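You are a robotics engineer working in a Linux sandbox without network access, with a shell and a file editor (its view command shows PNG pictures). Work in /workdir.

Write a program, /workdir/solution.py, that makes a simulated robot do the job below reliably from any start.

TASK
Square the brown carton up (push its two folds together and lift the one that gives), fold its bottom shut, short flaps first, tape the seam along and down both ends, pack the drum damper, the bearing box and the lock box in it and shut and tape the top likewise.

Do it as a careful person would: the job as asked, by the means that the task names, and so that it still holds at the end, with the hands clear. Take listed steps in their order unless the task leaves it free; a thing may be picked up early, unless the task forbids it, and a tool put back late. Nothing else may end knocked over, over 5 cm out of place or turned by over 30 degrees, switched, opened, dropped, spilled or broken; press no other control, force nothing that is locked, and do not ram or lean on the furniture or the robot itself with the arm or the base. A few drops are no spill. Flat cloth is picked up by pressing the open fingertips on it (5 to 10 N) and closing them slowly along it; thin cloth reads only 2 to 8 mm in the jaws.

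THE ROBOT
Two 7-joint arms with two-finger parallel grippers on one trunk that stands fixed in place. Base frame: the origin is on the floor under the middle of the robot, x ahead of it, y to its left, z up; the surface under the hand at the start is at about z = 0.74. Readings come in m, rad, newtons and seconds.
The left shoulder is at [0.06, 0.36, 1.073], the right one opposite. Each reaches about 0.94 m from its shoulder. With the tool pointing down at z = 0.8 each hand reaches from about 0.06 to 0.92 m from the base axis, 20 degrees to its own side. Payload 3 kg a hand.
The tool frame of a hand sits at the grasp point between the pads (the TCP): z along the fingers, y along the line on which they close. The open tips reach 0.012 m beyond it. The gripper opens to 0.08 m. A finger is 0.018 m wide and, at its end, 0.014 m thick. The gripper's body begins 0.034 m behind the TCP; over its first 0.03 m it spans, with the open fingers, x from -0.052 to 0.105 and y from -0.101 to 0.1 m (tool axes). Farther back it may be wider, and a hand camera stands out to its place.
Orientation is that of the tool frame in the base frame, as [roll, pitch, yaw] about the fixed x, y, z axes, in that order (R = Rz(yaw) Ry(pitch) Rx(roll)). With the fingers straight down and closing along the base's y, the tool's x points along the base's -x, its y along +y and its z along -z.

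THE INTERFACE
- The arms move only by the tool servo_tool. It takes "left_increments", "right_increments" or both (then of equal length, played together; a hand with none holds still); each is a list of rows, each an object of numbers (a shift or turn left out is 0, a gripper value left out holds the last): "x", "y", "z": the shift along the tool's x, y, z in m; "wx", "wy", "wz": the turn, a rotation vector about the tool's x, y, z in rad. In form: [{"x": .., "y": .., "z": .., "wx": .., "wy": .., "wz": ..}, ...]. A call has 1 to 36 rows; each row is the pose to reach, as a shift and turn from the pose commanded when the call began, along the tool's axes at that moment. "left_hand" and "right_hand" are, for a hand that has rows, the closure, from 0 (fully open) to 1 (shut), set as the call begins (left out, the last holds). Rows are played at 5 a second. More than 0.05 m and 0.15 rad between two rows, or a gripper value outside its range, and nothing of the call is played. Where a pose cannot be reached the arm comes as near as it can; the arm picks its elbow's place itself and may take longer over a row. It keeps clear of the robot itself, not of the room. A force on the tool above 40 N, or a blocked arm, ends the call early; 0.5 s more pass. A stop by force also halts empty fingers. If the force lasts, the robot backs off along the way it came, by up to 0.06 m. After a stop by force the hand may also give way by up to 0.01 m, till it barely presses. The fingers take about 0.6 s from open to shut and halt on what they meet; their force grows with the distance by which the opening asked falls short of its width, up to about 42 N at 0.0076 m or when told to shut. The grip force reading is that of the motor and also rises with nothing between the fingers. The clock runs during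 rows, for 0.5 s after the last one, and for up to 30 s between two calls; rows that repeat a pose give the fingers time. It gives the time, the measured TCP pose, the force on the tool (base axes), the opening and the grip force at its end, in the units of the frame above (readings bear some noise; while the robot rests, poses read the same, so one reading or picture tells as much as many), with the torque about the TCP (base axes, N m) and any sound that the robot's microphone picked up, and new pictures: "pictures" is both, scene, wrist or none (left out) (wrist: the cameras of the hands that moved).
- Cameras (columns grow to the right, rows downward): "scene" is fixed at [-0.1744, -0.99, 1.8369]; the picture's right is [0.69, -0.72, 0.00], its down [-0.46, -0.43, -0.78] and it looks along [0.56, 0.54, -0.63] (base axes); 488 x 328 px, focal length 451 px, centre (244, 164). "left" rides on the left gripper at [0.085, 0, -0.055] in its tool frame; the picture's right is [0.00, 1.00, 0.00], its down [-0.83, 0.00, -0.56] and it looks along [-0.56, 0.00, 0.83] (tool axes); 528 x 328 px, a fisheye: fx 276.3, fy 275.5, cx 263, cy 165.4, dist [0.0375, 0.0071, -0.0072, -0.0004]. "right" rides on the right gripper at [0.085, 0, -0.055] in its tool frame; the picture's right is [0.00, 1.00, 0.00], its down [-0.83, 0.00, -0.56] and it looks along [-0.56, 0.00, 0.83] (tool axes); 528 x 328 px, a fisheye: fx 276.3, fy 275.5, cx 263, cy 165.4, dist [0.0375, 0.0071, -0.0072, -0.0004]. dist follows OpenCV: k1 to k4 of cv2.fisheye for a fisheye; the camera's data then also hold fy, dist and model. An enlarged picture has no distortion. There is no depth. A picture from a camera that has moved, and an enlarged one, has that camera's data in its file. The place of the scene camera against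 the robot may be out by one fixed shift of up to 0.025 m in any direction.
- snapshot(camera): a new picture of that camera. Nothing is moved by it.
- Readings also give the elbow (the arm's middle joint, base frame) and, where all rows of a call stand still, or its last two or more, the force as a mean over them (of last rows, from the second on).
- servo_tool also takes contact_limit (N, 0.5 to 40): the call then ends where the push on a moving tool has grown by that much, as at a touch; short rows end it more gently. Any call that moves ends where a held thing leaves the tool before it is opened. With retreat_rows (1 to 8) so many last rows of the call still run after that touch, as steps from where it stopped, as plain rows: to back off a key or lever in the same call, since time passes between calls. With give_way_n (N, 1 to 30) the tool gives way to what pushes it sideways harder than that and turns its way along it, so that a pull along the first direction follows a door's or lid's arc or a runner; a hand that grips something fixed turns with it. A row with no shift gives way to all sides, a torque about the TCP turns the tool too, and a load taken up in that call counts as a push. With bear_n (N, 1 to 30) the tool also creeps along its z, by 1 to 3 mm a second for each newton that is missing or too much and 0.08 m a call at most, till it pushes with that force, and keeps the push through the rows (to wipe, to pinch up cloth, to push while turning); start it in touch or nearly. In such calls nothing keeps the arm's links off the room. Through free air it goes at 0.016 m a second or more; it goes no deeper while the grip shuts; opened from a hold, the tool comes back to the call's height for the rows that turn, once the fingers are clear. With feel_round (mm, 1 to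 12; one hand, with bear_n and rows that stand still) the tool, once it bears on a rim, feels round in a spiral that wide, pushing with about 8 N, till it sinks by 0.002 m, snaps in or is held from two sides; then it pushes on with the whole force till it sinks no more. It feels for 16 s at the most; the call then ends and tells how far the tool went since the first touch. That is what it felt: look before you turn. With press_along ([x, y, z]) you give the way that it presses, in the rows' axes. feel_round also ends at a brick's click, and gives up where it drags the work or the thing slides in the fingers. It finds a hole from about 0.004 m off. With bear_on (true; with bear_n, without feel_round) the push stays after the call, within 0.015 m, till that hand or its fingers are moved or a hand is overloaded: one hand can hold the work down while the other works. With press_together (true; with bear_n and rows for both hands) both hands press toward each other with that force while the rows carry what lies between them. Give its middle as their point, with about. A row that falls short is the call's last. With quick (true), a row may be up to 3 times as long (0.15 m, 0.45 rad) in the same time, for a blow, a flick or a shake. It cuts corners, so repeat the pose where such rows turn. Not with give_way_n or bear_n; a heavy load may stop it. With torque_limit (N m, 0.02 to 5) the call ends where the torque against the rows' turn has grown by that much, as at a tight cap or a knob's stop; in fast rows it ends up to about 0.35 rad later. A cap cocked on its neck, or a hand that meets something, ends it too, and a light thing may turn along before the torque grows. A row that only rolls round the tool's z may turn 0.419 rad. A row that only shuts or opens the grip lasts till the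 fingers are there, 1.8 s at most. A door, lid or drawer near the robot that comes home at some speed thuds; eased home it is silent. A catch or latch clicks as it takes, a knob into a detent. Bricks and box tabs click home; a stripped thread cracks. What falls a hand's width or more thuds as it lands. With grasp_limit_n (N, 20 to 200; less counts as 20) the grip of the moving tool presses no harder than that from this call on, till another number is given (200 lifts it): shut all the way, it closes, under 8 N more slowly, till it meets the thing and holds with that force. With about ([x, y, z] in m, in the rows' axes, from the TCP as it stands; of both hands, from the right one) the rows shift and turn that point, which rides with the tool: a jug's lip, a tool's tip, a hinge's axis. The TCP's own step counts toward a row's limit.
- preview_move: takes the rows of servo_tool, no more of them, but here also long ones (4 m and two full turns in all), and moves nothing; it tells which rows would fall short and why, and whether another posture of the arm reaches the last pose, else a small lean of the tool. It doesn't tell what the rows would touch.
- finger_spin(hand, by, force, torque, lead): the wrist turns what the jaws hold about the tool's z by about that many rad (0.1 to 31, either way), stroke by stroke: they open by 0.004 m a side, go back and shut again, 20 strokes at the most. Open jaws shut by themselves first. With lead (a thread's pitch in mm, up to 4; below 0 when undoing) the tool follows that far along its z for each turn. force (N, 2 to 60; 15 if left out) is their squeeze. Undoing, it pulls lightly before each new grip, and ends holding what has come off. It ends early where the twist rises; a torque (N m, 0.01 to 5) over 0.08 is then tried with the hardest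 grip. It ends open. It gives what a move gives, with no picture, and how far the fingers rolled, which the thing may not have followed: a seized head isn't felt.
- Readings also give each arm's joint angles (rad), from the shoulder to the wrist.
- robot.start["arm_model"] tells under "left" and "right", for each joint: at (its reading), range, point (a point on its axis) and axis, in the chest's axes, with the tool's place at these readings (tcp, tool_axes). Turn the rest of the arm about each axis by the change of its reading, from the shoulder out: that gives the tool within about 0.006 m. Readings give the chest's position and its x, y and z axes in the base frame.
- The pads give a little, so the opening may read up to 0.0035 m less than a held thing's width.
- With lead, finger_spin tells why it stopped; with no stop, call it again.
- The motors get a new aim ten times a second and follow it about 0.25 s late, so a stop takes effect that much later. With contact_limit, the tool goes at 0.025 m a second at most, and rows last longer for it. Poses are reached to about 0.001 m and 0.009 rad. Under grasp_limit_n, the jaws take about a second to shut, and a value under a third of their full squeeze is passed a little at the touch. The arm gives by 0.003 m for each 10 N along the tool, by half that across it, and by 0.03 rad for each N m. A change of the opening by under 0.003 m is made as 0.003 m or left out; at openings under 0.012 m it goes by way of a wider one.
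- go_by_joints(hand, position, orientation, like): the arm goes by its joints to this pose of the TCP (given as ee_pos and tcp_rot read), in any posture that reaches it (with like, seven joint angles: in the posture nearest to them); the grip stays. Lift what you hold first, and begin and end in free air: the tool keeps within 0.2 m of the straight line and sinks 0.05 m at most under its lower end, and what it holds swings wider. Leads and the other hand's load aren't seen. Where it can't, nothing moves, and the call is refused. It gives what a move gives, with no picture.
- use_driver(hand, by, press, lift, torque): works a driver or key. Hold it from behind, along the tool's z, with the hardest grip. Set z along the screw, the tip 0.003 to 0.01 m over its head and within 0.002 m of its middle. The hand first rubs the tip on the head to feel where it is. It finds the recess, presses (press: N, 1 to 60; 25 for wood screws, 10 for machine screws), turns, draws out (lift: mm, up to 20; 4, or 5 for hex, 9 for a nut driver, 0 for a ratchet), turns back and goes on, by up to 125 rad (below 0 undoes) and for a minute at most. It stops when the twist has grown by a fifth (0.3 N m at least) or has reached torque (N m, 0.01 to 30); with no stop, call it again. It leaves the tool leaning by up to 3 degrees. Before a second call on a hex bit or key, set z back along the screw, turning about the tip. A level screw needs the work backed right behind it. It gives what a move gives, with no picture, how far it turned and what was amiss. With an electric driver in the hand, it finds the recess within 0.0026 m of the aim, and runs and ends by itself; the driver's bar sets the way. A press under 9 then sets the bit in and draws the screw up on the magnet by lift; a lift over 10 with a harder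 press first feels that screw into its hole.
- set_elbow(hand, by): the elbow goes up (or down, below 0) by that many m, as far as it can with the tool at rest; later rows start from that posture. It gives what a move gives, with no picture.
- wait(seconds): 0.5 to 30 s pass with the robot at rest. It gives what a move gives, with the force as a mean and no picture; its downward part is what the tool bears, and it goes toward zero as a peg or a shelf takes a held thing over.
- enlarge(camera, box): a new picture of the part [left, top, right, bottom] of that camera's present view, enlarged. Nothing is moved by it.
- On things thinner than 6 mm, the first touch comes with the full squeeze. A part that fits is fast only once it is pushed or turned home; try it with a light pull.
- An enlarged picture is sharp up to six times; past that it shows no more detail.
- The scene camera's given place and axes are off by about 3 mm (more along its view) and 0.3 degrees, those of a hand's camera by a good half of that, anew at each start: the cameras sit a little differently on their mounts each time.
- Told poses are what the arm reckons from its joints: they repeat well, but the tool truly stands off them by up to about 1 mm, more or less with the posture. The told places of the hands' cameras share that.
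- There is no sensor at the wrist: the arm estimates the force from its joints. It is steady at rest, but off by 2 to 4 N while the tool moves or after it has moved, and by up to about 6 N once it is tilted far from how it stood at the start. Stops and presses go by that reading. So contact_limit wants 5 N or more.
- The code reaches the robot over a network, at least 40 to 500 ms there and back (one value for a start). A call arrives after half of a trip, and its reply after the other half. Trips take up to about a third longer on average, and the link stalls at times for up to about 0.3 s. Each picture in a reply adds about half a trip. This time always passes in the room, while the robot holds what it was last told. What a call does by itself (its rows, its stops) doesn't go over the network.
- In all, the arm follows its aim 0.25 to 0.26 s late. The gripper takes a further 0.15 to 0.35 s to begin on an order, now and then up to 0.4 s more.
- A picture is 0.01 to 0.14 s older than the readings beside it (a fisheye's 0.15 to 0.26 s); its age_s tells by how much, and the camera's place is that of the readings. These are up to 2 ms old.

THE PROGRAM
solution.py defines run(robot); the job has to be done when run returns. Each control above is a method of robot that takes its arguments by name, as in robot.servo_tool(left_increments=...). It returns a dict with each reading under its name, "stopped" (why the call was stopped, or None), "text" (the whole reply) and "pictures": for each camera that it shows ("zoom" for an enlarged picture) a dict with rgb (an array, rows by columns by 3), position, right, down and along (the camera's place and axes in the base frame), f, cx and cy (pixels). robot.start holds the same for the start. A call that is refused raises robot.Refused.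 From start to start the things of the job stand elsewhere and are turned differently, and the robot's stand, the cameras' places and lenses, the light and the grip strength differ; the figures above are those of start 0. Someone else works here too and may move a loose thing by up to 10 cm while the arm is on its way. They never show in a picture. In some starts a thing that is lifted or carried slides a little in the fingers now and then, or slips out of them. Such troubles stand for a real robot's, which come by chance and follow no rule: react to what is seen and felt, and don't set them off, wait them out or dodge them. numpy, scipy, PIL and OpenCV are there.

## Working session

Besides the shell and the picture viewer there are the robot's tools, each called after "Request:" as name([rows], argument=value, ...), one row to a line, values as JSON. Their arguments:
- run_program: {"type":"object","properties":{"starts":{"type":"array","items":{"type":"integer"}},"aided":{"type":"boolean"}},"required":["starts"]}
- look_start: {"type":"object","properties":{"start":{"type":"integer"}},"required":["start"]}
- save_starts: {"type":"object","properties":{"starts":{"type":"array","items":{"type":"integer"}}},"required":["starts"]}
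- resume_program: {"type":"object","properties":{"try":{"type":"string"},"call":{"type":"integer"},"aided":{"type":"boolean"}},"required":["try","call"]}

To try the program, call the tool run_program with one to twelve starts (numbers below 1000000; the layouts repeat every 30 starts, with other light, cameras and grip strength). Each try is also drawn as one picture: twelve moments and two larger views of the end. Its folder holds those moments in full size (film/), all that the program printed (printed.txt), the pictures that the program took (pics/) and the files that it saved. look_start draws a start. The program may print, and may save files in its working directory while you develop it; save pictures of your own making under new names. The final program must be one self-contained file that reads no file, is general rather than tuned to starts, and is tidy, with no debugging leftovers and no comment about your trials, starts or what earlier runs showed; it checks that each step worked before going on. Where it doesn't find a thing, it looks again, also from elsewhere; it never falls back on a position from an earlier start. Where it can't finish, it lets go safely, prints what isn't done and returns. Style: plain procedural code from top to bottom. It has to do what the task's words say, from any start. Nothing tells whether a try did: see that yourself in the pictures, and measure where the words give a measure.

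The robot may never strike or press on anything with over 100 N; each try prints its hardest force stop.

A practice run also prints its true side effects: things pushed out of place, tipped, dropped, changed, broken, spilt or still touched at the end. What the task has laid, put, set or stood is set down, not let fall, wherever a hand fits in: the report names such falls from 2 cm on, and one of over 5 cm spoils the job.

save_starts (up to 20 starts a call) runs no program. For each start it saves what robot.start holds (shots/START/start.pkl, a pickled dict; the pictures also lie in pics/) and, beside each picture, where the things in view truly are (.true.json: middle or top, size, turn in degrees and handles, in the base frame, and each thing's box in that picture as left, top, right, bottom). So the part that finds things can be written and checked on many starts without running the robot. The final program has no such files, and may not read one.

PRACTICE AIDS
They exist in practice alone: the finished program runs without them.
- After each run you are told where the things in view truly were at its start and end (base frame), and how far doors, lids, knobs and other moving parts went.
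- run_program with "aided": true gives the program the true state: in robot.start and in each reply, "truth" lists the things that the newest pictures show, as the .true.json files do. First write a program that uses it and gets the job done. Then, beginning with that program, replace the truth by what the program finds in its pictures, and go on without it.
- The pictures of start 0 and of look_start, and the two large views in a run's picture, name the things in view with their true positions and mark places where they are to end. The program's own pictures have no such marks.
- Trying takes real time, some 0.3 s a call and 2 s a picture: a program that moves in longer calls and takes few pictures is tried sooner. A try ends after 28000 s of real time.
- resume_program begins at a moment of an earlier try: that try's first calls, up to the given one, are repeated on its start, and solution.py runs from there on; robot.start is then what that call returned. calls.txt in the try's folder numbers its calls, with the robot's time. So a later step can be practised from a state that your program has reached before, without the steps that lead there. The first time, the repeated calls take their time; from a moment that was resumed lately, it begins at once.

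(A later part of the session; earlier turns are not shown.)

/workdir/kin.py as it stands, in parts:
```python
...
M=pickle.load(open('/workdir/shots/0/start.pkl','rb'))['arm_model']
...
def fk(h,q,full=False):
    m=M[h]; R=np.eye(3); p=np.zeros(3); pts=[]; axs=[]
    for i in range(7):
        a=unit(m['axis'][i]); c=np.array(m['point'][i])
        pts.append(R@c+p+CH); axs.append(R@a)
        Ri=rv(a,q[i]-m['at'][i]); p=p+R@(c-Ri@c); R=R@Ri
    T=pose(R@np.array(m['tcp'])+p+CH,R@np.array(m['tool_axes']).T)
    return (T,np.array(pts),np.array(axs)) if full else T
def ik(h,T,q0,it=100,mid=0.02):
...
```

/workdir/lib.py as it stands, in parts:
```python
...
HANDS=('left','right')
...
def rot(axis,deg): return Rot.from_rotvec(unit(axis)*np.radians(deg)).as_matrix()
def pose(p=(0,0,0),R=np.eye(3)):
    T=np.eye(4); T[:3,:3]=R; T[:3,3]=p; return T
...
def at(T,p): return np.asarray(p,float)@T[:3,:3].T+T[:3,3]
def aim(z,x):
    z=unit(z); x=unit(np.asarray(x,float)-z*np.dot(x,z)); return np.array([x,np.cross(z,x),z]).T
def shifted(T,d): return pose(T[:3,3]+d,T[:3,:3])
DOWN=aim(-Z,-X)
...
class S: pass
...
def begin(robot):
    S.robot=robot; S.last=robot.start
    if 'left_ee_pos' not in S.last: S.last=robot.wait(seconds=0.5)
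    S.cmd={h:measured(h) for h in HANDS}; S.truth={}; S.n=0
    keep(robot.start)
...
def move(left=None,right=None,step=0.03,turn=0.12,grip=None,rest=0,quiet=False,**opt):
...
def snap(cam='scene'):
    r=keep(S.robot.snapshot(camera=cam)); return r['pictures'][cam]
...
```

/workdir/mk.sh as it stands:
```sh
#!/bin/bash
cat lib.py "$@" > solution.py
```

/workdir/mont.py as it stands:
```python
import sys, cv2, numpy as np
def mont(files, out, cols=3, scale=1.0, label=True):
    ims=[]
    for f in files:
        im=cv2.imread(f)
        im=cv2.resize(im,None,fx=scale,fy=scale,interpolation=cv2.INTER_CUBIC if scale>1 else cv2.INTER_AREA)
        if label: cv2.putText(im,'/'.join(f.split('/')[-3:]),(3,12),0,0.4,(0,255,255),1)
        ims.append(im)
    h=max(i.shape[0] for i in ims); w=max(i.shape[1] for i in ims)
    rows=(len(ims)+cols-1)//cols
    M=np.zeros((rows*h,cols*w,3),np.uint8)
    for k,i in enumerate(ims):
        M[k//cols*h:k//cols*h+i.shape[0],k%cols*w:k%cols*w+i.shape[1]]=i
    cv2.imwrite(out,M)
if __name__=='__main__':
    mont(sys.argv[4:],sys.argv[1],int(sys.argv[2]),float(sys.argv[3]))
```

View /workdir/v/a.png

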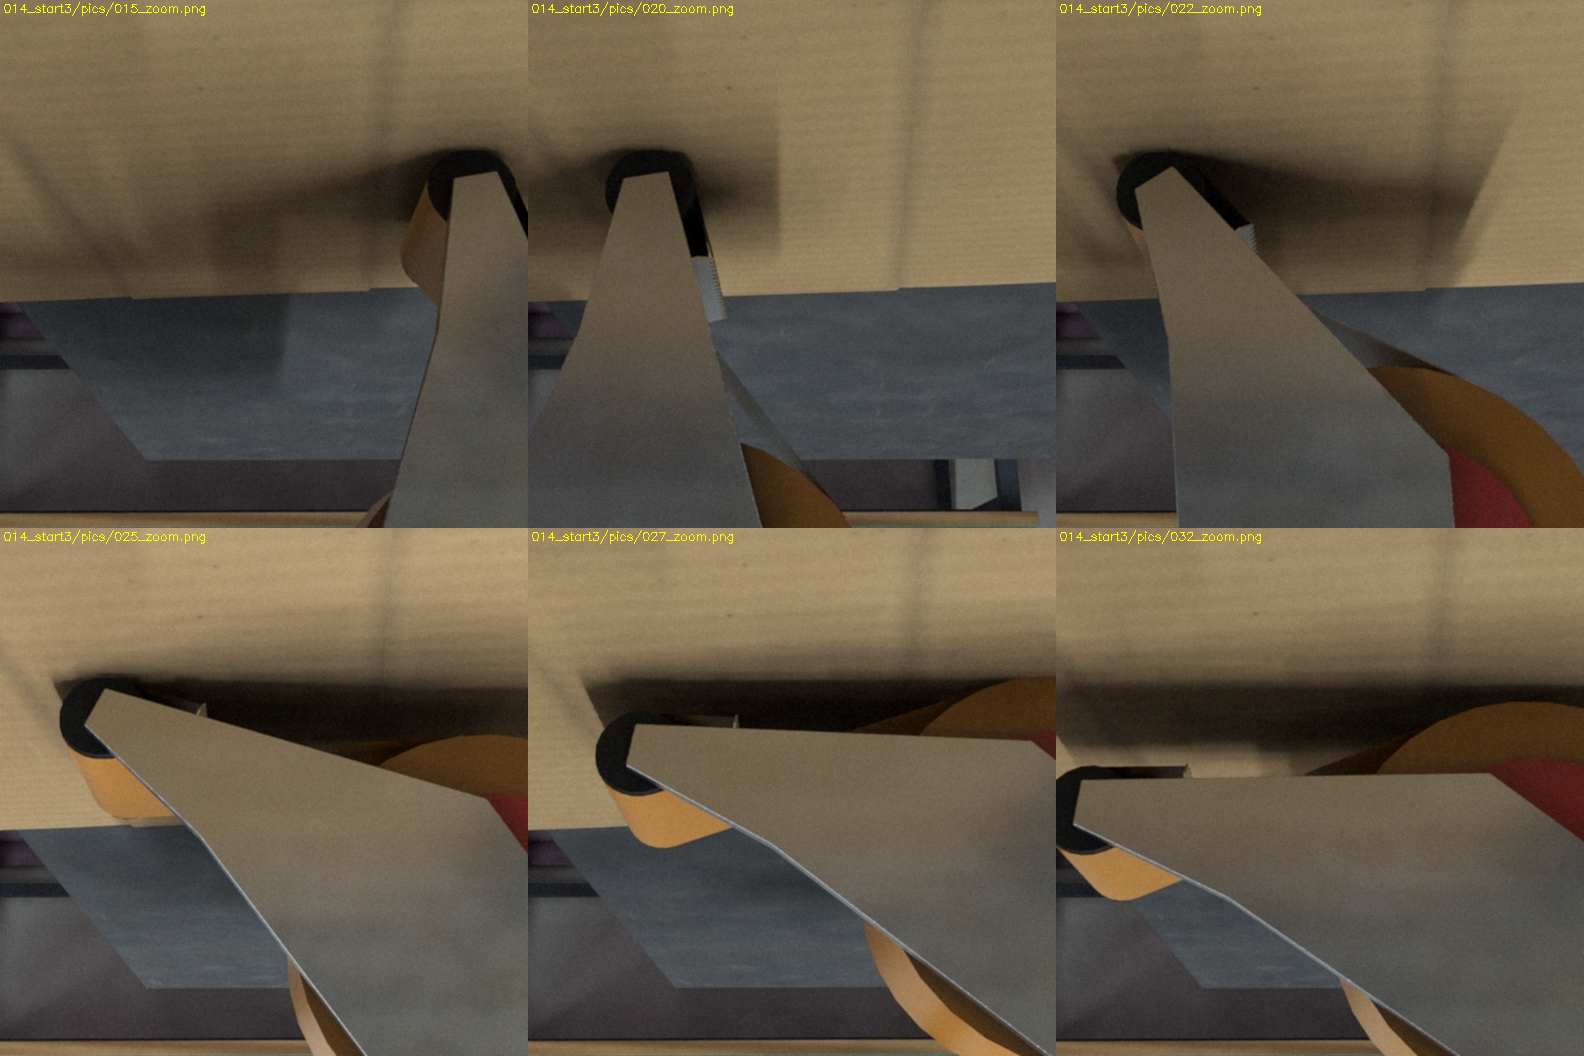

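```bash
cd /workdir; python3 mont.py v/a.png 3 1 runs/003_start6/pics/007_zoom.png runs/003_start6/pics/011_zoom.png runs/003_start6/pics/016_zoom.png runs/003_start6/pics/021_zoom.png runs/002_start6/pics/001_zoom.png runs/002_start6/pics/006_zoom.png runs/002_start6/pics/002_zoom.png runs/002_start6/pics/003_zoom.png runs/012_start3/pics/007_zoom.png
```

```text
(no output)
```

View /workdir/v/a.png

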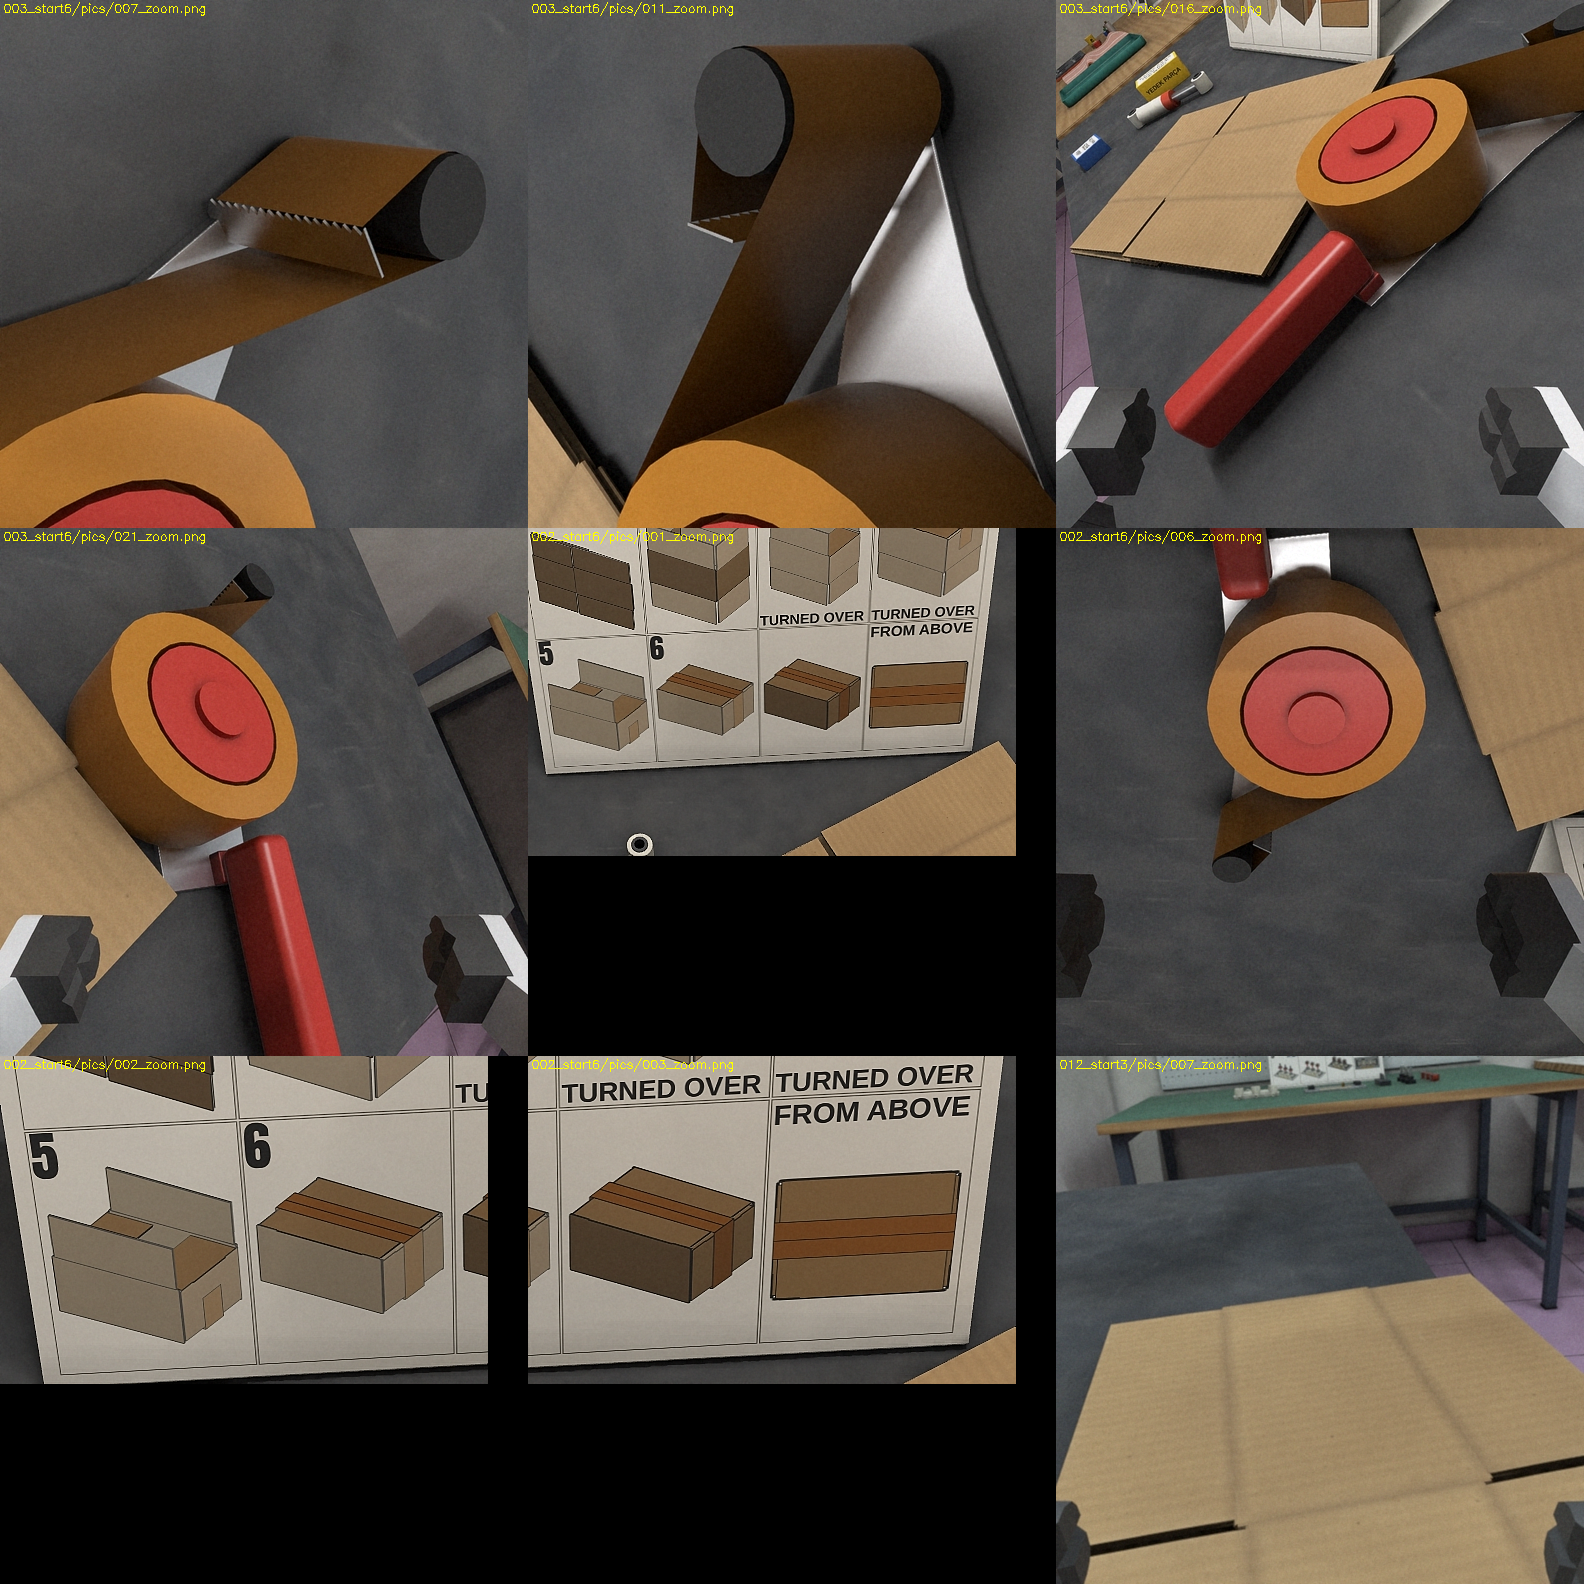

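```bash
cd /workdir; cat >> lib.py <<'EOF'
def carton():
    P=[];Q=[]
    side={'front':(0,-.0765,.0505),'back':(0,.0765,.0505),'left':(.107,0,.047),'right':(-.107,0,.047)}
    for n,t in S.seen.items():
        w=n.split()
        if n=='brown carton': P.append((0,-.0765,0)); Q.append(t['centre'])
        elif n.endswith('wall'): P.append((*side[w[2]][:2],0)); Q.append(t['centre'])
        elif n.endswith('flap'): s=side[w[2]]; P.append((s[0],s[1],s[2]*(1 if w[3]=='top' else -1))); Q.append(t['pivot'])
    P=np.array(P);Q=np.array(Q)
    if len(P)<3: print('   carton not seen',len(P)); return None
    R=Rot.align_vectors(Q-Q.mean(0),P-P.mean(0))[0].as_matrix(); C=pose(Q.mean(0)-R@P.mean(0),R)
    print('   C',C[:3,3].round(4).tolist(),'x',C[:3,0].round(3).tolist(),'z',C[:3,2].round(3).tolist(),'err %.4f'%abs(at(C,P)-Q).max(),' '.join(''.join(a[0] for a in n.split()[2:4])+'=%.0f'%t['now'] for n,t in sorted(S.seen.items()) if 'now' in t and (abs(t['now'])>0.5 or 'wall' in n)))
    return C
def joints():
    for h in HANDS: print('   q',h,S.last[h+'_joint angles'] if h+'_joint angles' in S.last else [k for k in S.last if 'joint' in k],S.last[h+'_elbow'])
EOF
cat > t1.py <<'EOF'
from kin import *
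np.set_printoptions(precision=2,suppress=True,linewidth=200)
print(M['left']['range'],M['right']['range'])
def hand(s,half,lean=40):
    c,n=np.cos(np.radians(lean)),np.sin(np.radians(lean))
    return pose([0,s*half,0],aim([0,-s*c,-n],[0,s*n,-c]))@pose([0.008,0,-0.012])
for h,s in (('left',1),('right',-1)):
  for yc in (-0.18,-0.1):
    q=np.array(M[h]['at'])
    q,e,m=ik(h,pose([0.68,yc+s*0.2,1.0],rot(Z,-s*90)@DOWN),q)
    for a,z in ((-45,.82),(-25,.9),(0,.92),(25,.92),(45,.865),(55,.865)):
        T=pose([0.68,yc,z],rot(Y,a))@hand(s,0.108)
        q,e,m=ik(h,T,q); print(h,yc,a,q,round(e,4),round(m,2),fk(h,q,True)[1][[3,5]].ravel())
EOF
python3 t1.py
```

```text
[[-2.86234, 2.86234], [-1.72788, 1.72788], [-2.86234, 2.86234], [0.10472, 3.03687], [-2.86234, 2.86234], [-0.57596, 3.12414], [-3.64774, 2.07694]] [[-2.86234, 2.86234], [-1.72788, 1.72788], [-2.86234, 2.86234], [0.10472, 3.03687], [-2.86234, 2.86234], [-0.57596, 3.12414], [-3.64774, 2.07694]]
left -0.18 -45 [-0.22  1.29  0.84  1.77 -0.5  -0.39 -1.6 ] 0.0001 0.18 [0.38 0.37 1.11 0.52 0.1  0.85]
left -0.18 -25 [-0.34  1.1   1.    1.84 -0.31 -0.01 -1.42] 0.0 0.57 [0.37 0.4  1.18 0.55 0.11 0.98]
left -0.18 0 [-0.34  1.06  1.05  1.69 -0.04  0.45 -1.31] 0.0 0.67 [0.36 0.39 1.19 0.6  0.12 1.04]
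left -0.18 25 [-0.23  1.08  0.93  1.43  0.21  0.88 -1.16] 0.0 0.65 [0.37 0.36 1.18 0.65 0.12 1.05]
left -0.18 45 [-0.04  1.22  0.72  1.11  0.43  1.22 -1.05] 0.0 0.51 [0.38 0.32 1.12 0.7  0.13 0.99]
left -0.18 55 [ 0.06  1.28  0.58  0.92  0.59  1.42 -0.95] 0.0001 0.45 [0.38 0.29 1.1  0.72 0.13 0.98]
left -0.1 -45 [-0.5   1.35  0.98  1.96 -0.37 -0.34 -1.93] 0.0001 0.24 [0.37 0.45 1.1  0.51 0.16 0.87]
left -0.1 -25 [-0.55  1.07  1.08  2.   -0.09  0.02 -1.71] 0.0 0.6 [0.35 0.45 1.19 0.54 0.17 0.99]
left -0.1 0 [-0.5   0.96  1.04  1.83  0.14  0.49 -1.5 ] 0.0 0.77 [0.34 0.43 1.22 0.59 0.18 1.05]
left -0.1 25 [-0.37  0.98  0.91  1.57  0.29  0.93 -1.27] 0.0 0.75 [0.35 0.41 1.21 0.65 0.2  1.06]
left -0.1 45 [-0.2   1.13  0.72  1.28  0.43  1.25 -1.13] 0.0 0.6 [0.38 0.37 1.15 0.7  0.2  1.  ]
left -0.1 55 [-0.11  1.18  0.6   1.12  0.55  1.43 -1.03] 0.0 0.55 [0.38 0.35 1.13 0.72 0.21 0.98]
right -0.18 -45 [-0.76  0.8   0.74  2.03  1.39  0.55 -3.5 ] 0.0002 0.15 [ 0.29 -0.51  1.25  0.56 -0.41  0.98]
right -0.18 -25 [-0.74  0.58  0.73  2.05  0.99  0.68 -2.73] 0.0 0.92 [ 0.26 -0.47  1.3   0.57 -0.41  1.06]
right -0.18 0 [-0.62  0.58  0.58  1.87  0.69  1.   -2.12] 0.0 1.15 [ 0.27 -0.46  1.3   0.61 -0.43  1.09]
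right -0.18 25 [-0.52  0.73  0.49  1.6   0.54  1.36 -1.69] 0.0 1.0 [ 0.31 -0.46  1.26  0.66 -0.45  1.09]
right -0.18 45 [-0.43  0.99  0.4   1.3   0.5   1.63 -1.43] 0.0 0.74 [ 0.35 -0.46  1.18  0.71 -0.47  1.01]
right -0.18 55 [-0.38  1.09  0.35  1.13  0.54  1.8  -1.28] 0.0 0.64 [ 0.36 -0.45  1.15  0.73 -0.48  1.  ]
right -0.1 -45 [-1.    1.28  1.19  2.11  0.77 -0.   -3.19] 0.0002 0.45 [ 0.29 -0.58  1.13  0.54 -0.32  0.97]
right -0.1 -25 [-0.87  0.77  1.04  2.1   0.75  0.38 -2.54] 0.0 0.94 [ 0.28 -0.5   1.27  0.55 -0.33  1.05]
right -0.1 0 [-0.67  0.65  0.8   1.92  0.59  0.82 -1.99] 0.0 1.07 [ 0.28 -0.46  1.29  0.6  -0.36  1.08]
right -0.1 25 [-0.54  0.76  0.66  1.65  0.49  1.22 -1.58] 0.0 0.96 [ 0.31 -0.45  1.26  0.66 -0.38  1.08]
right -0.1 45 [-0.41  1.    0.54  1.37  0.47  1.49 -1.34] 0.0 0.73 [ 0.36 -0.44  1.18  0.7  -0.39  1.01]
right -0.1 55 [-0.35  1.08  0.47  1.22  0.52  1.66 -1.21] 0.0 0.65 [ 0.37 -0.43  1.16  0.72 -0.4   1.  ]
```

```bash
cd /workdir; cat > e5.py <<'EOF'
def clamp(s,half,lean=40):
    c,n=np.cos(np.radians(lean)),np.sin(np.radians(lean))
    return pose([0,s*half,0],aim([0,-s*c,-n],[0,s*n,-c]))@pose([0.008,0,-0.012])
def run(robot):
    begin(robot); snap(); C=carton()
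    yaw=np.degrees(np.arctan2(C[1,2],C[0,2])); p=C[:3,3]
    def hands(p,yaw,a,half): 
        B=pose(p,rot(Z,yaw)@rot(Y,a)); return dict(left=B@clamp(1,half),right=B@clamp(-1,half))
    def path(*k):
        k=[hands(*a) for a in k]; return {h:[a[h] for a in k] for h in HANDS}
    move(right=shifted(S.cmd['right'],[0,-0.05,0.1]))
    move(right=[pose([0.65,-0.42,1.03],DOWN),pose([0.65,-0.42,1.03],rot(Z,90)@DOWN)],grip={'left':0.4,'right':0.4},turn=0.14)
    move(**path((p+[0,0,0.16],yaw,-15,0.16),(p+[0,0,0.05],yaw,-35,0.14),(p+[0,0,0.01],yaw,-35,0.12)),rest=1,pictures='scene'); joints(); carton()
    p=p+[0,0,0.01]
    for half in (0.110,0.107,0.104):
        move(**hands(p,yaw,-35,half),step=0.004,rest=3)
    snap(); carton()
    q=np.array([0.70,-0.18,0.74+0.1255])
    move(**path((p+[0,0,0.08],yaw,-35,0.104)),step=0.02,rest=2,pictures='scene'); carton()
    move(**path(*[(p+(q-p)*[s,s,0]+[0,0,0.09],yaw*(1-s),-35+90*s,0.104) for s in np.linspace(0,1,13)]),step=0.02,rest=2,pictures='scene'); carton(); joints()
    move(**path((q+[0.01,0,0.005],0,55,0.104)),step=0.01,rest=2,pictures='scene'); carton()
    move(**path((q+[0.01,0,0.0],0,55,0.104)),step=0.01,rest=2,pictures='scene'); carton()
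    move(**path((q+[0.01,0,0.0],0,55,0.125),(q+[0.0,0,0.1],0,25,0.2)),step=0.01,rest=2,pictures='scene'); carton()
EOF
./mk.sh e5.py
```

```text
(no output)
```

Request:
resume_program(try="011_start3", call=28, aided=true)

```text
start 3: the program ran to its end; ended at 95 s after 13 calls; force stops 4, the hardest at 48 N; side effects: none; picture: runs/015_start3/film.png
truly, at the start (base frame, m): brown carton middle [0.672, -0.145, 0.742], turned -85.0 degrees; drum damper middle [0.797, 0.063, 0.753], turned 2.0 degrees; brown carton inside top [0.627, -0.149, 0.818], turned -85.0 degrees; bearing box middle [0.716, 0.176, 0.752], turned -51.0 degrees; lock box middle [0.905, 0.147, 0.759], turned -16.0 degrees; brown carton back bottom flap middle [0.597, -0.302, 0.751], turned to 0.0 degrees (shut 90.0, open 0.0); brown carton right bottom flap middle [0.604, -0.332, 0.744], turned to -0.0 degrees (shut 90.0, open 0.0); brown carton front bottom flap middle [0.583, -0.153, 0.742], turned to 0.0 degrees (shut 90.0, open 0.0); brown carton back wall middle [0.686, -0.294, 0.751], turned to 178.0 degrees (shut 90.0, open 0.0); brown carton left bottom flap middle [0.584, -0.123, 0.748], turned to 0.0 degrees (shut 90.0, open 0.0); brown carton right wall middle [0.689, -0.324, 0.744], turned to 2.0 degrees (shut 90.0, open 0.0); brown carton left wall middle [0.669, -0.115, 0.748], turned to 2.0 degrees (shut 90.0, open 0.0); brown carton back top flap middle [0.774, -0.285, 0.751], turned to 0.0 degrees (shut 90.0, open 0.0); brown carton right top flap middle [0.773, -0.316, 0.744], turned to -0.0 degrees (shut 90.0, open 0.0); brown carton left top flap middle [0.754, -0.107, 0.748], turned to 0.0 degrees (shut 90.0, open 0.0); brown carton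 front top flap middle [0.76, -0.136, 0.742], turned to 0.0 degrees (shut 90.0, open 0.0)
truly, at the end (base frame, m): brown carton middle [0.618, -0.177, 0.866], turned -88.0 degrees; drum damper middle [0.797, 0.063, 0.753], turned 2.0 degrees; brown carton inside top [0.695, -0.174, 0.911], turned -88.0 degrees; bearing box middle [0.716, 0.176, 0.752], turned -51.0 degrees; lock box middle [0.905, 0.147, 0.759], turned -16.0 degrees; brown carton right bottom flap middle [0.698, -0.287, 0.951], turned to -0.0 degrees (shut 90.0, open 0.0); brown carton left bottom flap middle [0.692, -0.073, 0.951], turned to -0.0 degrees (shut 90.0, open 0.0); brown carton left wall middle [0.692, -0.073, 0.866], turned to 85.7 degrees (shut 90.0, open 0.0); brown carton right wall middle [0.698, -0.287, 0.866], turned to 85.7 degrees (shut 90.0, open 0.0); brown carton left top flap middle [0.692, -0.073, 0.782], turned to -0.0 degrees (shut 90.0, open 0.0); brown carton right top flap middle [0.698, -0.287, 0.782], turned to -0.0 degrees (shut 90.0, open 0.0); brown carton back bottom flap middle [0.772, -0.183, 0.955], turned to 0.0 degrees (shut 90.0, open 0.0); brown carton front bottom flap middle [0.618, -0.177, 0.955], turned to 0.2 degrees (shut 90.0, open 0.0); brown carton back wall middle [0.772, -0.183, 0.866], turned to 94.3 degrees (shut 90.0, open 0.0); red tape gun middle [0.836, -0.54, 0.769], turned 24.0 degrees; brown carton back top flap middle [0.771, -0.183, 0.778], turned to 0.3 degrees (shut 90.0, open 0.0)
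truly, parts that move: brown carton back bottom flap turns from 90 (shut) to 0 (open) degrees: 0 at the start, 0 to 0 on the way, 0 at the end; brown carton right bottom flap turns from 90 (shut) to 0 (open) degrees: -0 at the start, -0 to -0 on the way, -0 at the end; brown carton front bottom flap turns from 90 (shut) to 0 (open) degrees: 0 at the start, 0 to 0.2 on the way, 0.2 at the end; brown carton back wall turns from 90 (shut) to 0 (open) degrees: 178 at the start, 45 to 178 on the way, 94.3 at the end; brown carton left bottom flap turns from 90 (shut) to 0 (open) degrees: 0 at the start, 0 to 0 on the way, -0 at the end; brown carton right wall turns from 90 (shut) to 0 (open) degrees: 2 at the start, 2 to 135 on the way, 85.7 at the end; brown carton left wall turns from 90 (shut) to 0 (open) degrees: 2 at the start, 2 to 135 on the way, 85.7 at the end; brown carton back top flap turns from 90 (shut) to 0 (open) degrees: 0 at the start, 0 to 0.3 on the way, 0.3 at the end
] F[2.8, -2.2, -3.3] w0.048  
t71.7 l [0.6681, -0.0516, 0.8304] F[3.4, 0.0, -4.2] w0.048 r [0.6891, -0.3191, 0.8302] F[4.5, 0.2, 1.5] w0.048  
   q left [-0.255, 1.227, 0.939, 1.878, -0.059, -0.344, -1.82] [0.3809, 0.3749, 1.1341]
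   q right [-0.532, 0.698, 0.452, 1.944, 1.204, 0.775, -3.143] [0.3022, -0.4612, 1.2669]
   C [0.6798, -0.1854, 0.8188] x [-0.081, 0.997, -0.006] z [0.997, 0.081, -0.001] err 0.0011 bw=89 lw=91 rw=91
t74.0 l [0.6694, -0.0618, 0.8298] F[1.8, 0.1, -2.7] w0.048 r [0.6888, -0.3098, 0.8294] F[3.4, -1.7, 2.0] w0.048  
t75.7 l [0.6695, -0.0624, 0.8297] F[2.2, 3.5, -2.8] w0.048 r [0.6884, -0.3081, 0.8294] F[5.0, -5.3, 1.7] w0.048  
t77.5 l [0.6707, -0.0632, 0.8297] F[1.3, 8.7, -2.1] w0.048 r [0.6882, -0.3086, 0.8296] F[5.8, -9.4, 2.0] w0.048  
   C [0.6803, -0.1862, 0.8187] x [-0.074, 0.997, 0.001] z [0.997, 0.074, 0.0] err 0.0005 bw=90 lw=90 rw=90
t80.1 l [0.6703, -0.0635, 0.9093] F[3.3, 8.5, -3.5] w0.0482 r [0.689, -0.309, 0.9104] F[5.5, -8.2, 1.2] w0.048  
   C [0.6806, -0.1866, 0.8987] x [-0.077, 0.997, -0.005] z [0.997, 0.077, -0.001] err 0.0008 bw=90 lw=90 rw=90
t86.6 l [0.7032, -0.0566, 0.9191] F[3.9, 8.0, -2.9] w0.0479 r [0.7019, -0.3029, 0.9191] F[3.5, -10.9, 0.4] w0.0479  
   C [0.6906, -0.1799, 0.9173] x [0.006, 1.0, 0.006] z [-0.041, 0.007, -0.999] err 0.0009 bw=90 lw=90 rw=90
   q left [0.021, 1.358, 0.805, 0.747, 0.368, 1.491, -0.798] [0.3801, 0.2942, 1.084]
   q right [-0.309, 1.082, 0.264, 0.981, 0.63, 1.929, -1.213] [0.368, -0.4359, 1.1509]
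  resync left 0.0211 0.005
t88.6 l [0.7065, -0.0562, 0.8912] F[2.3, 7.9, -2.7] w0.0479 r [0.7098, -0.3025, 0.8804] F[2.0, -9.1, 0.6] w0.0479  
   # ['left hand out of reach, approached as far as the arm can: row 4 (row 4: the arm is stretched; short by 0.01 m and 0.0 rad)']
   C [0.6961, -0.1787, 0.884] x [0.017, 0.998, 0.055] z [-0.038, 0.056, -0.998] err 0.0049 bw=96 lw=84
  resync left 0.0235 0.007
  resync right 0.0131 0.004
t89.9 l [0.7065, -0.0566, 0.8888] F[1.6, 9.0, -3.1] w0.048 r [0.7101, -0.3028, 0.8787] F[3.2, -9.6, 0.4] w0.0479  
   # ['left hand out of reach, approached as far as the arm can: row 1 (row 1: the arm is stretched; short by 0.006 m and 0.0 rad)']
   C [0.6961, -0.1793, 0.8819] x [0.012, 0.999, 0.05] z [-0.038, 0.05, -0.998] err 0.0045 bw=95 lw=85
t94.6 l [0.6993, 0.031, 0.9657] F[2.3, -1.0, -2.7] w0.048 r [0.7, -0.39, 0.9675] F[2.6, -0.8, -0.5] w0.048  
   C [0.695, -0.1803, 0.8663] x [-0.008, 1.0, -0.002] z [0.001, -0.002, -1.0] err 0.0040 bw=94 lw=86 rw=86
```

View /workdir/runs/015_start3/film.png

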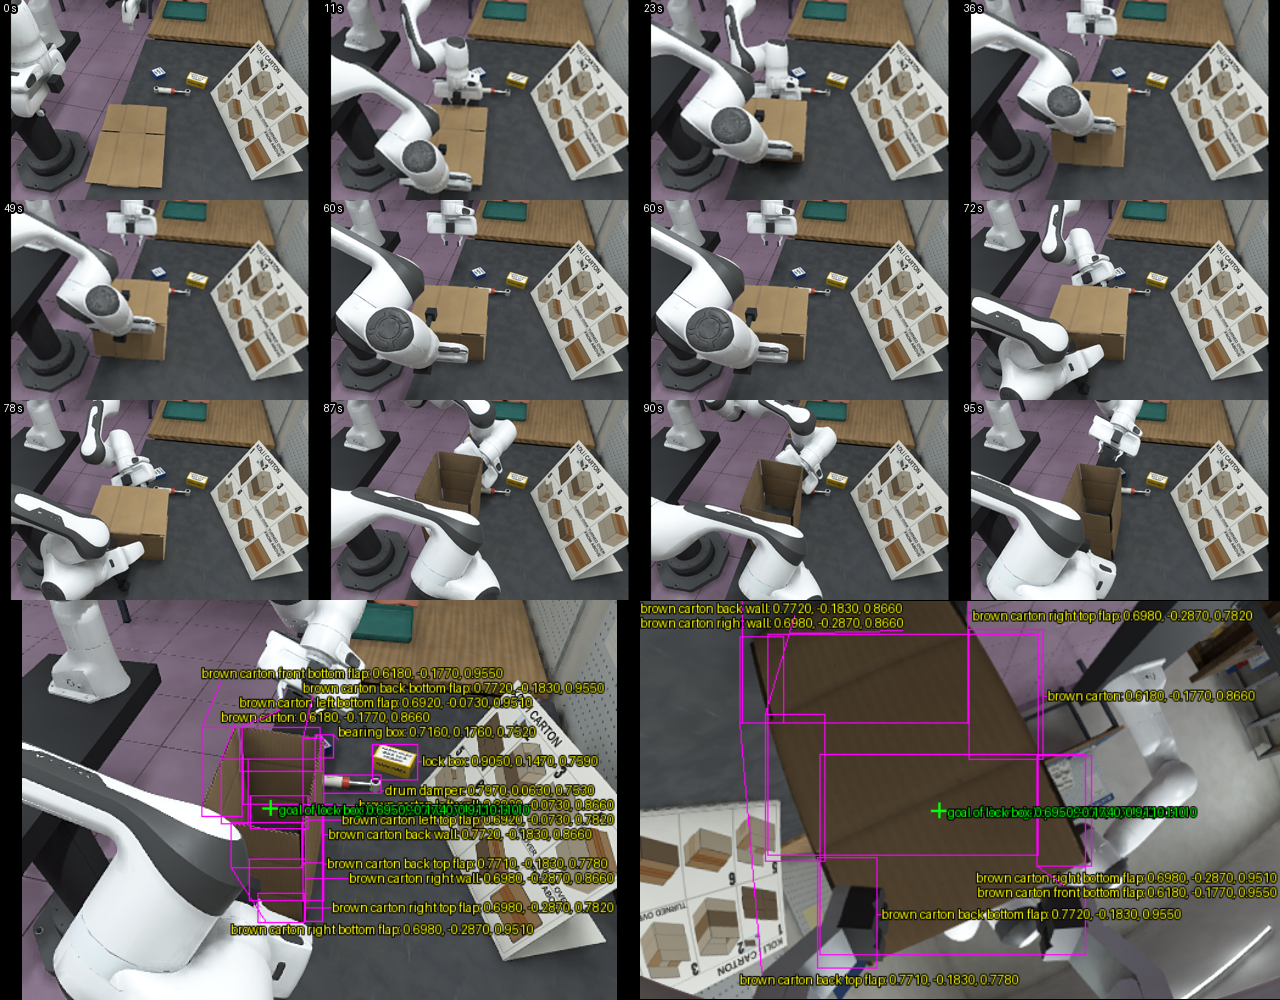

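```bash
cd /workdir
cat > e6.py <<'EOF'
def run(robot):
    begin(robot); snap(); C=carton()
    F=pose([*C[:2,3],0.74+0.1765],rot(Z,np.degrees(np.arctan2(-C[0,0],C[1,0]))))
    def tip(phi,r=0.055,off=0.0035):
        a=np.radians(phi)
        return F@pose([-0.075+r*np.sin(a)-off*np.cos(a),0,r*np.cos(a)+off*np.sin(a)],DOWN)@pose([0.008 if phi<90 else -0.008,0,-0.012])
    move(left=shifted(S.cmd['left'],[-0.05,0.15,0.05]),right=[shifted(S.cmd['right'],[-0.05,0,0.12]),pose([0.6,-0.35,1.1],DOWN),shifted(tip(0),[-0.02,0,0.08]),shifted(tip(0),[-0.01,0,0])],grip={'right':1},quiet=True)
    now=0
    for phi,hold in ((30,0),(60,0),(90,0),(90,10),(110,0),(125,0),(125,10),(135,0),(142,0)):
        move(right=[tip(a) for a in np.arange(now,phi+1,5)]+[tip(phi)],rest=2,pictures='scene'); carton()
        if hold: robot.wait(seconds=hold)
        move(right=[tip(a) for a in np.arange(phi,-1,-10)]+[tip(-3)],rest=2,pictures='scene',quiet=True); print('released',phi,hold,end=''); carton()
    robot.wait(seconds=20); snap(); carton()
EOF
./mk.sh e6.py
```

```text
(no output)
```

Request:
resume_program(try="015_start3", call=41, aided=true)

```text
start 3: the program ran to its end; ended at 232 s after 24 calls; force stops 2, the hardest at 44 N; side effects: none; picture: runs/016_start3/film.png
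truly, at the start (base frame, m): brown carton middle [0.672, -0.145, 0.742], turned -85.0 degrees; drum damper middle [0.797, 0.063, 0.753], turned 2.0 degrees; brown carton inside top [0.627, -0.149, 0.818], turned -85.0 degrees; bearing box middle [0.716, 0.176, 0.752], turned -51.0 degrees; lock box middle [0.905, 0.147, 0.759], turned -16.0 degrees; brown carton back bottom flap middle [0.597, -0.302, 0.751], turned to 0.0 degrees (shut 90.0, open 0.0); brown carton right bottom flap middle [0.604, -0.332, 0.744], turned to -0.0 degrees (shut 90.0, open 0.0); brown carton front bottom flap middle [0.583, -0.153, 0.742], turned to 0.0 degrees (shut 90.0, open 0.0); brown carton back wall middle [0.686, -0.294, 0.751], turned to 178.0 degrees (shut 90.0, open 0.0); brown carton left bottom flap middle [0.584, -0.123, 0.748], turned to 0.0 degrees (shut 90.0, open 0.0); brown carton right wall middle [0.689, -0.324, 0.744], turned to 2.0 degrees (shut 90.0, open 0.0); brown carton left wall middle [0.669, -0.115, 0.748], turned to 2.0 degrees (shut 90.0, open 0.0); brown carton back top flap middle [0.774, -0.285, 0.751], turned to 0.0 degrees (shut 90.0, open 0.0); brown carton right top flap middle [0.773, -0.316, 0.744], turned to -0.0 degrees (shut 90.0, open 0.0); brown carton left top flap middle [0.754, -0.107, 0.748], turned to 0.0 degrees (shut 90.0, open 0.0); brown carton front top flap middle [0.76, -0.136, 0.742], turned to 0.0 degrees (shut 90.0, open 0.0)
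truly, at the end (base frame, m): brown carton middle [0.692, -0.176, 0.866], turned -89.0 degrees; drum damper middle [0.797, 0.063, 0.753], turned 2.0 degrees; brown carton inside top [0.768, -0.175, 0.911], turned -89.0 degrees; bearing box middle [0.716, 0.176, 0.752], turned -51.0 degrees; lock box middle [0.905, 0.147, 0.759], turned -16.0 degrees; brown carton front bottom flap middle [0.691, -0.176, 0.955], turned to -0.0 degrees (shut 90.0, open 0.0); brown carton left bottom flap middle [0.767, -0.081, 0.951], turned to -0.0 degrees (shut 90.0, open 0.0); brown carton right bottom flap middle [0.768, -0.294, 0.951], turned to -0.0 degrees (shut 90.0, open 0.0); brown carton front top flap middle [0.688, -0.176, 0.778], turned to -6.1 degrees (shut 90.0, open 0.0); brown carton left wall middle [0.767, -0.081, 0.866], turned to 80.5 degrees (shut 90.0, open 0.0); brown carton right wall middle [0.768, -0.294, 0.866], turned to 80.5 degrees (shut 90.0, open 0.0); brown carton back bottom flap middle [0.843, -0.199, 0.955], turned to 0.0 degrees (shut 90.0, open 0.0); brown carton back wall middle [0.844, -0.199, 0.866], turned to 99.5 degrees (shut 90.0, open 0.0); brown carton left top flap middle [0.767, -0.082, 0.781], turned to 1.2 degrees (shut 90.0, open 0.0); brown carton right top flap middle [0.768, -0.295, 0.781], turned to -1.1 degrees (shut 90.0, open 0.0); brown carton back top flap middle [0.843, -0.199, 0.778], turned to 0.7 degrees (shut 90.0, open 0.0)
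truly, parts that move: brown carton back bottom flap turns from 90 (shut) to 0 (open) degrees: 0 at the start, 0 to 0 on the way, 0 at the end; brown carton right bottom flap turns from 90 (shut) to 0 (open) degrees: -0 at the start, -0 to -0 on the way, -0 at the end; brown carton front bottom flap turns from 90 (shut) to 0 (open) degrees: 0 at the start, -1.5 to 2 on the way, -0 at the end; brown carton back wall turns from 90 (shut) to 0 (open) degrees: 178 at the start, 89.1 to 178 on the way, 99.5 at the end; brown carton left bottom flap turns from 90 (shut) to 0 (open) degrees: 0 at the start, 0 to 0 on the way, -0 at the end; brown carton right wall turns from 90 (shut) to 0 (open) degrees: 2 at the start, 2 to 90.9 on the way, 80.5 at the end; brown carton left wall turns from 90 (shut) to 0 (open) degrees: 2 at the start, 2 to 90.9 on the way, 80.5 at the end; brown carton back top flap turns from 90 (shut) to 0 (open) degrees: 0 at the start, 0 to 1.3 on the way, 0.7 at the end
opped in row 21 (right hand): the force on the tool passed its limit at 44 N (the readings are from after the stop); the commanded pose is now the measured one 
   C [0.773, -0.179, 0.8661] x [0.031, 1.0, 0.0] z [0.003, 0.0, -1.0] err 0.0046 bt=1 bw=96 fb=1 ft=-8 lt=1 lw=84 rt=-1 rw=84
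released 90 0   C [0.7782, -0.179, 0.8659] x [0.032, 0.999, 0.0] z [0.007, -0.0, -1.0] err 0.0046 bw=96 fb=-2 ft=-11 lt=1 lw=84 rt=-1 rw=84
  resync right 0.0058 0.01
t127.9 r [0.6813, -0.1812, 0.9265] F[0.5, -0.5, 0.2] w0.0  
   C [0.7795, -0.1795, 0.8663] x [0.013, 1.0, 0.0] z [-0.0, 0.0, -1.0] err 0.0055 bw=96 ft=-6 lt=1 lw=84 rt=-1 rw=84
released 90 10   C [0.7683, -0.181, 0.8663] x [0.03, 1.0, 0.0] z [0.001, 0.0, -1.0] err 0.0057 bw=97 ft=-6 lt=1 lw=83 rt=-1 rw=83
t148.8 r [0.6815, -0.1801, 0.913] F[1.5, 1.3, 1.1] w0.0  
   C [0.7808, -0.182, 0.8663] x [0.012, 1.0, 0.0] z [0.001, 0.0, -1.0] err 0.0061 bw=97 fb=1 ft=-6 lt=1 lw=83 rt=-1 rw=83
released 110 0   C [0.7683, -0.1835, 0.8663] x [0.034, 0.999, 0.0] z [0.002, 0.0, -1.0] err 0.0059 bw=97 ft=-6 lt=1 lw=83 rt=-1 rw=83
t159.8 r [0.6763, -0.1797, 0.9044] F[3.8, 0.4, 6.6] w0.0  
   C [0.7801, -0.184, 0.8667] x [0.017, 1.0, 0.0] z [0.005, 0.0, -1.0] err 0.0067 bt=1 bw=98 ft=-6 lt=1 lw=82 rt=-1 rw=82
released 125 0   C [0.768, -0.1852, 0.8663] x [0.036, 0.999, 0.0] z [-0.0, 0.0, -1.0] err 0.0070 bw=98 ft=-6 lt=1 lw=82 rt=-1 rw=82
t171.0 r [0.6765, -0.1801, 0.9042] F[3.6, -1.3, 9.3] w0.0  
   C [0.7803, -0.1855, 0.8668] x [0.019, 1.0, 0.0] z [0.007, 0.0, -1.0] err 0.0070 bt=1 bw=98 ft=-6 lt=1 lw=82 rt=-1 rw=82
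released 125 10   C [0.7676, -0.186, 0.8663] x [0.041, 0.999, 0.0] z [0.001, 0.0, -1.0] err 0.0069 bt=1 bw=98 ft=-6 lt=1 lw=82 rt=-1 rw=82
t193.5 r [0.6727, -0.1796, 0.9035] F[3.3, -0.2, 18.5] w0.0  
   C [0.7778, -0.1868, 0.8681] x [0.024, 1.0, 0.001] z [0.025, 0.001, -1.0] err 0.0079 bt=1 bw=99 fb=1 ft=-6 lt=1 lw=81 rt=-1 rw=81
released 135 0   C [0.7682, -0.1868, 0.8663] x [0.046, 0.999, -0.0] z [0.0, -0.0, -1.0] err 0.0078 bt=1 bw=99 ft=-6 lt=1 lw=81 rt=-1 rw=81
t205.5 r [0.6688, -0.1799, 0.9025] F[2.3, -4.4, 27.0] w0.0  
   C [0.7745, -0.187, 0.87] x [0.029, 1.0, 0.002] z [0.048, 0.001, -0.999] err 0.0078 bt=1 bw=99 fb=2 ft=-6 lt=1 lw=81 rt=-1 rw=81
released 142 0   C [0.7677, -0.1875, 0.8663] x [0.048, 0.999, 0.0] z [0.001, 0.0, -1.0] err 0.0078 bt=1 bw=100 ft=-6 lt=1 lw=80 rt=-1 rw=80
   C [0.7677, -0.1875, 0.8663] x [0.048, 0.999, 0.0] z [0.001, 0.0, -1.0] err 0.0078 bt=1 bw=100 ft=-6 lt=1 lw=80 rt=-1 rw=80
```

```bash
cd /workdir; head -12 runs/016_start3/printed.txt
```

```text
   C [0.695, -0.1803, 0.8663] x [-0.008, 1.0, -0.002] z [0.001, -0.002, -1.0] err 0.0040 bw=94 lw=86 rw=86
t105.1 r [0.6365, -0.1807, 0.9769] F[0.7, -0.1, -0.2] w0.0  
   C [0.7228, -0.1805, 0.8663] x [0.014, 1.0, -0.0] z [0.0, -0.0, -1.0] err 0.0034 bw=94 fb=1 lw=86 rw=86
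released 30 0   C [0.7228, -0.1805, 0.8663] x [0.014, 1.0, -0.0] z [0.0, -0.0, -1.0] err 0.0034 bw=94 fb=1 lw=86 rw=86
t111.9 r [0.6581, -0.1803, 0.9596] F[0.1, 2.2, 3.4] w0.0  
   C [0.7441, -0.18, 0.8663] x [0.026, 1.0, 0.0] z [0.001, 0.0, -1.0] err 0.0040 bt=1 bw=95 fb=2 lw=85 rw=85
released 60 0   C [0.7442, -0.18, 0.8663] x [0.027, 1.0, 0.0] z [0.001, 0.0, -1.0] err 0.0040 bt=1 bw=95 fb=1 lw=85 rw=85
t120.5 r [0.6852, -0.178, 0.9587] F[1.7, 1.3, 4.0] w0.0 stopped in row 21 (right hand): the force on the tool passed its limit at 44 N (the readings are from after the stop); the commanded pose is now the measured one 
   C [0.773, -0.179, 0.8661] x [0.031, 1.0, 0.0] z [0.003, 0.0, -1.0] err 0.0046 bt=1 bw=96 fb=1 ft=-8 lt=1 lw=84 rt=-1 rw=84
released 90 0   C [0.7782, -0.179, 0.8659] x [0.032, 0.999, 0.0] z [0.007, -0.0, -1.0] err 0.0046 bw=96 fb=-2 ft=-11 lt=1 lw=84 rt=-1 rw=84
  resync right 0.0058 0.01
t127.9 r [0.6813, -0.1812, 0.9265] F[0.5, -0.5, 0.2] w0.0  
```

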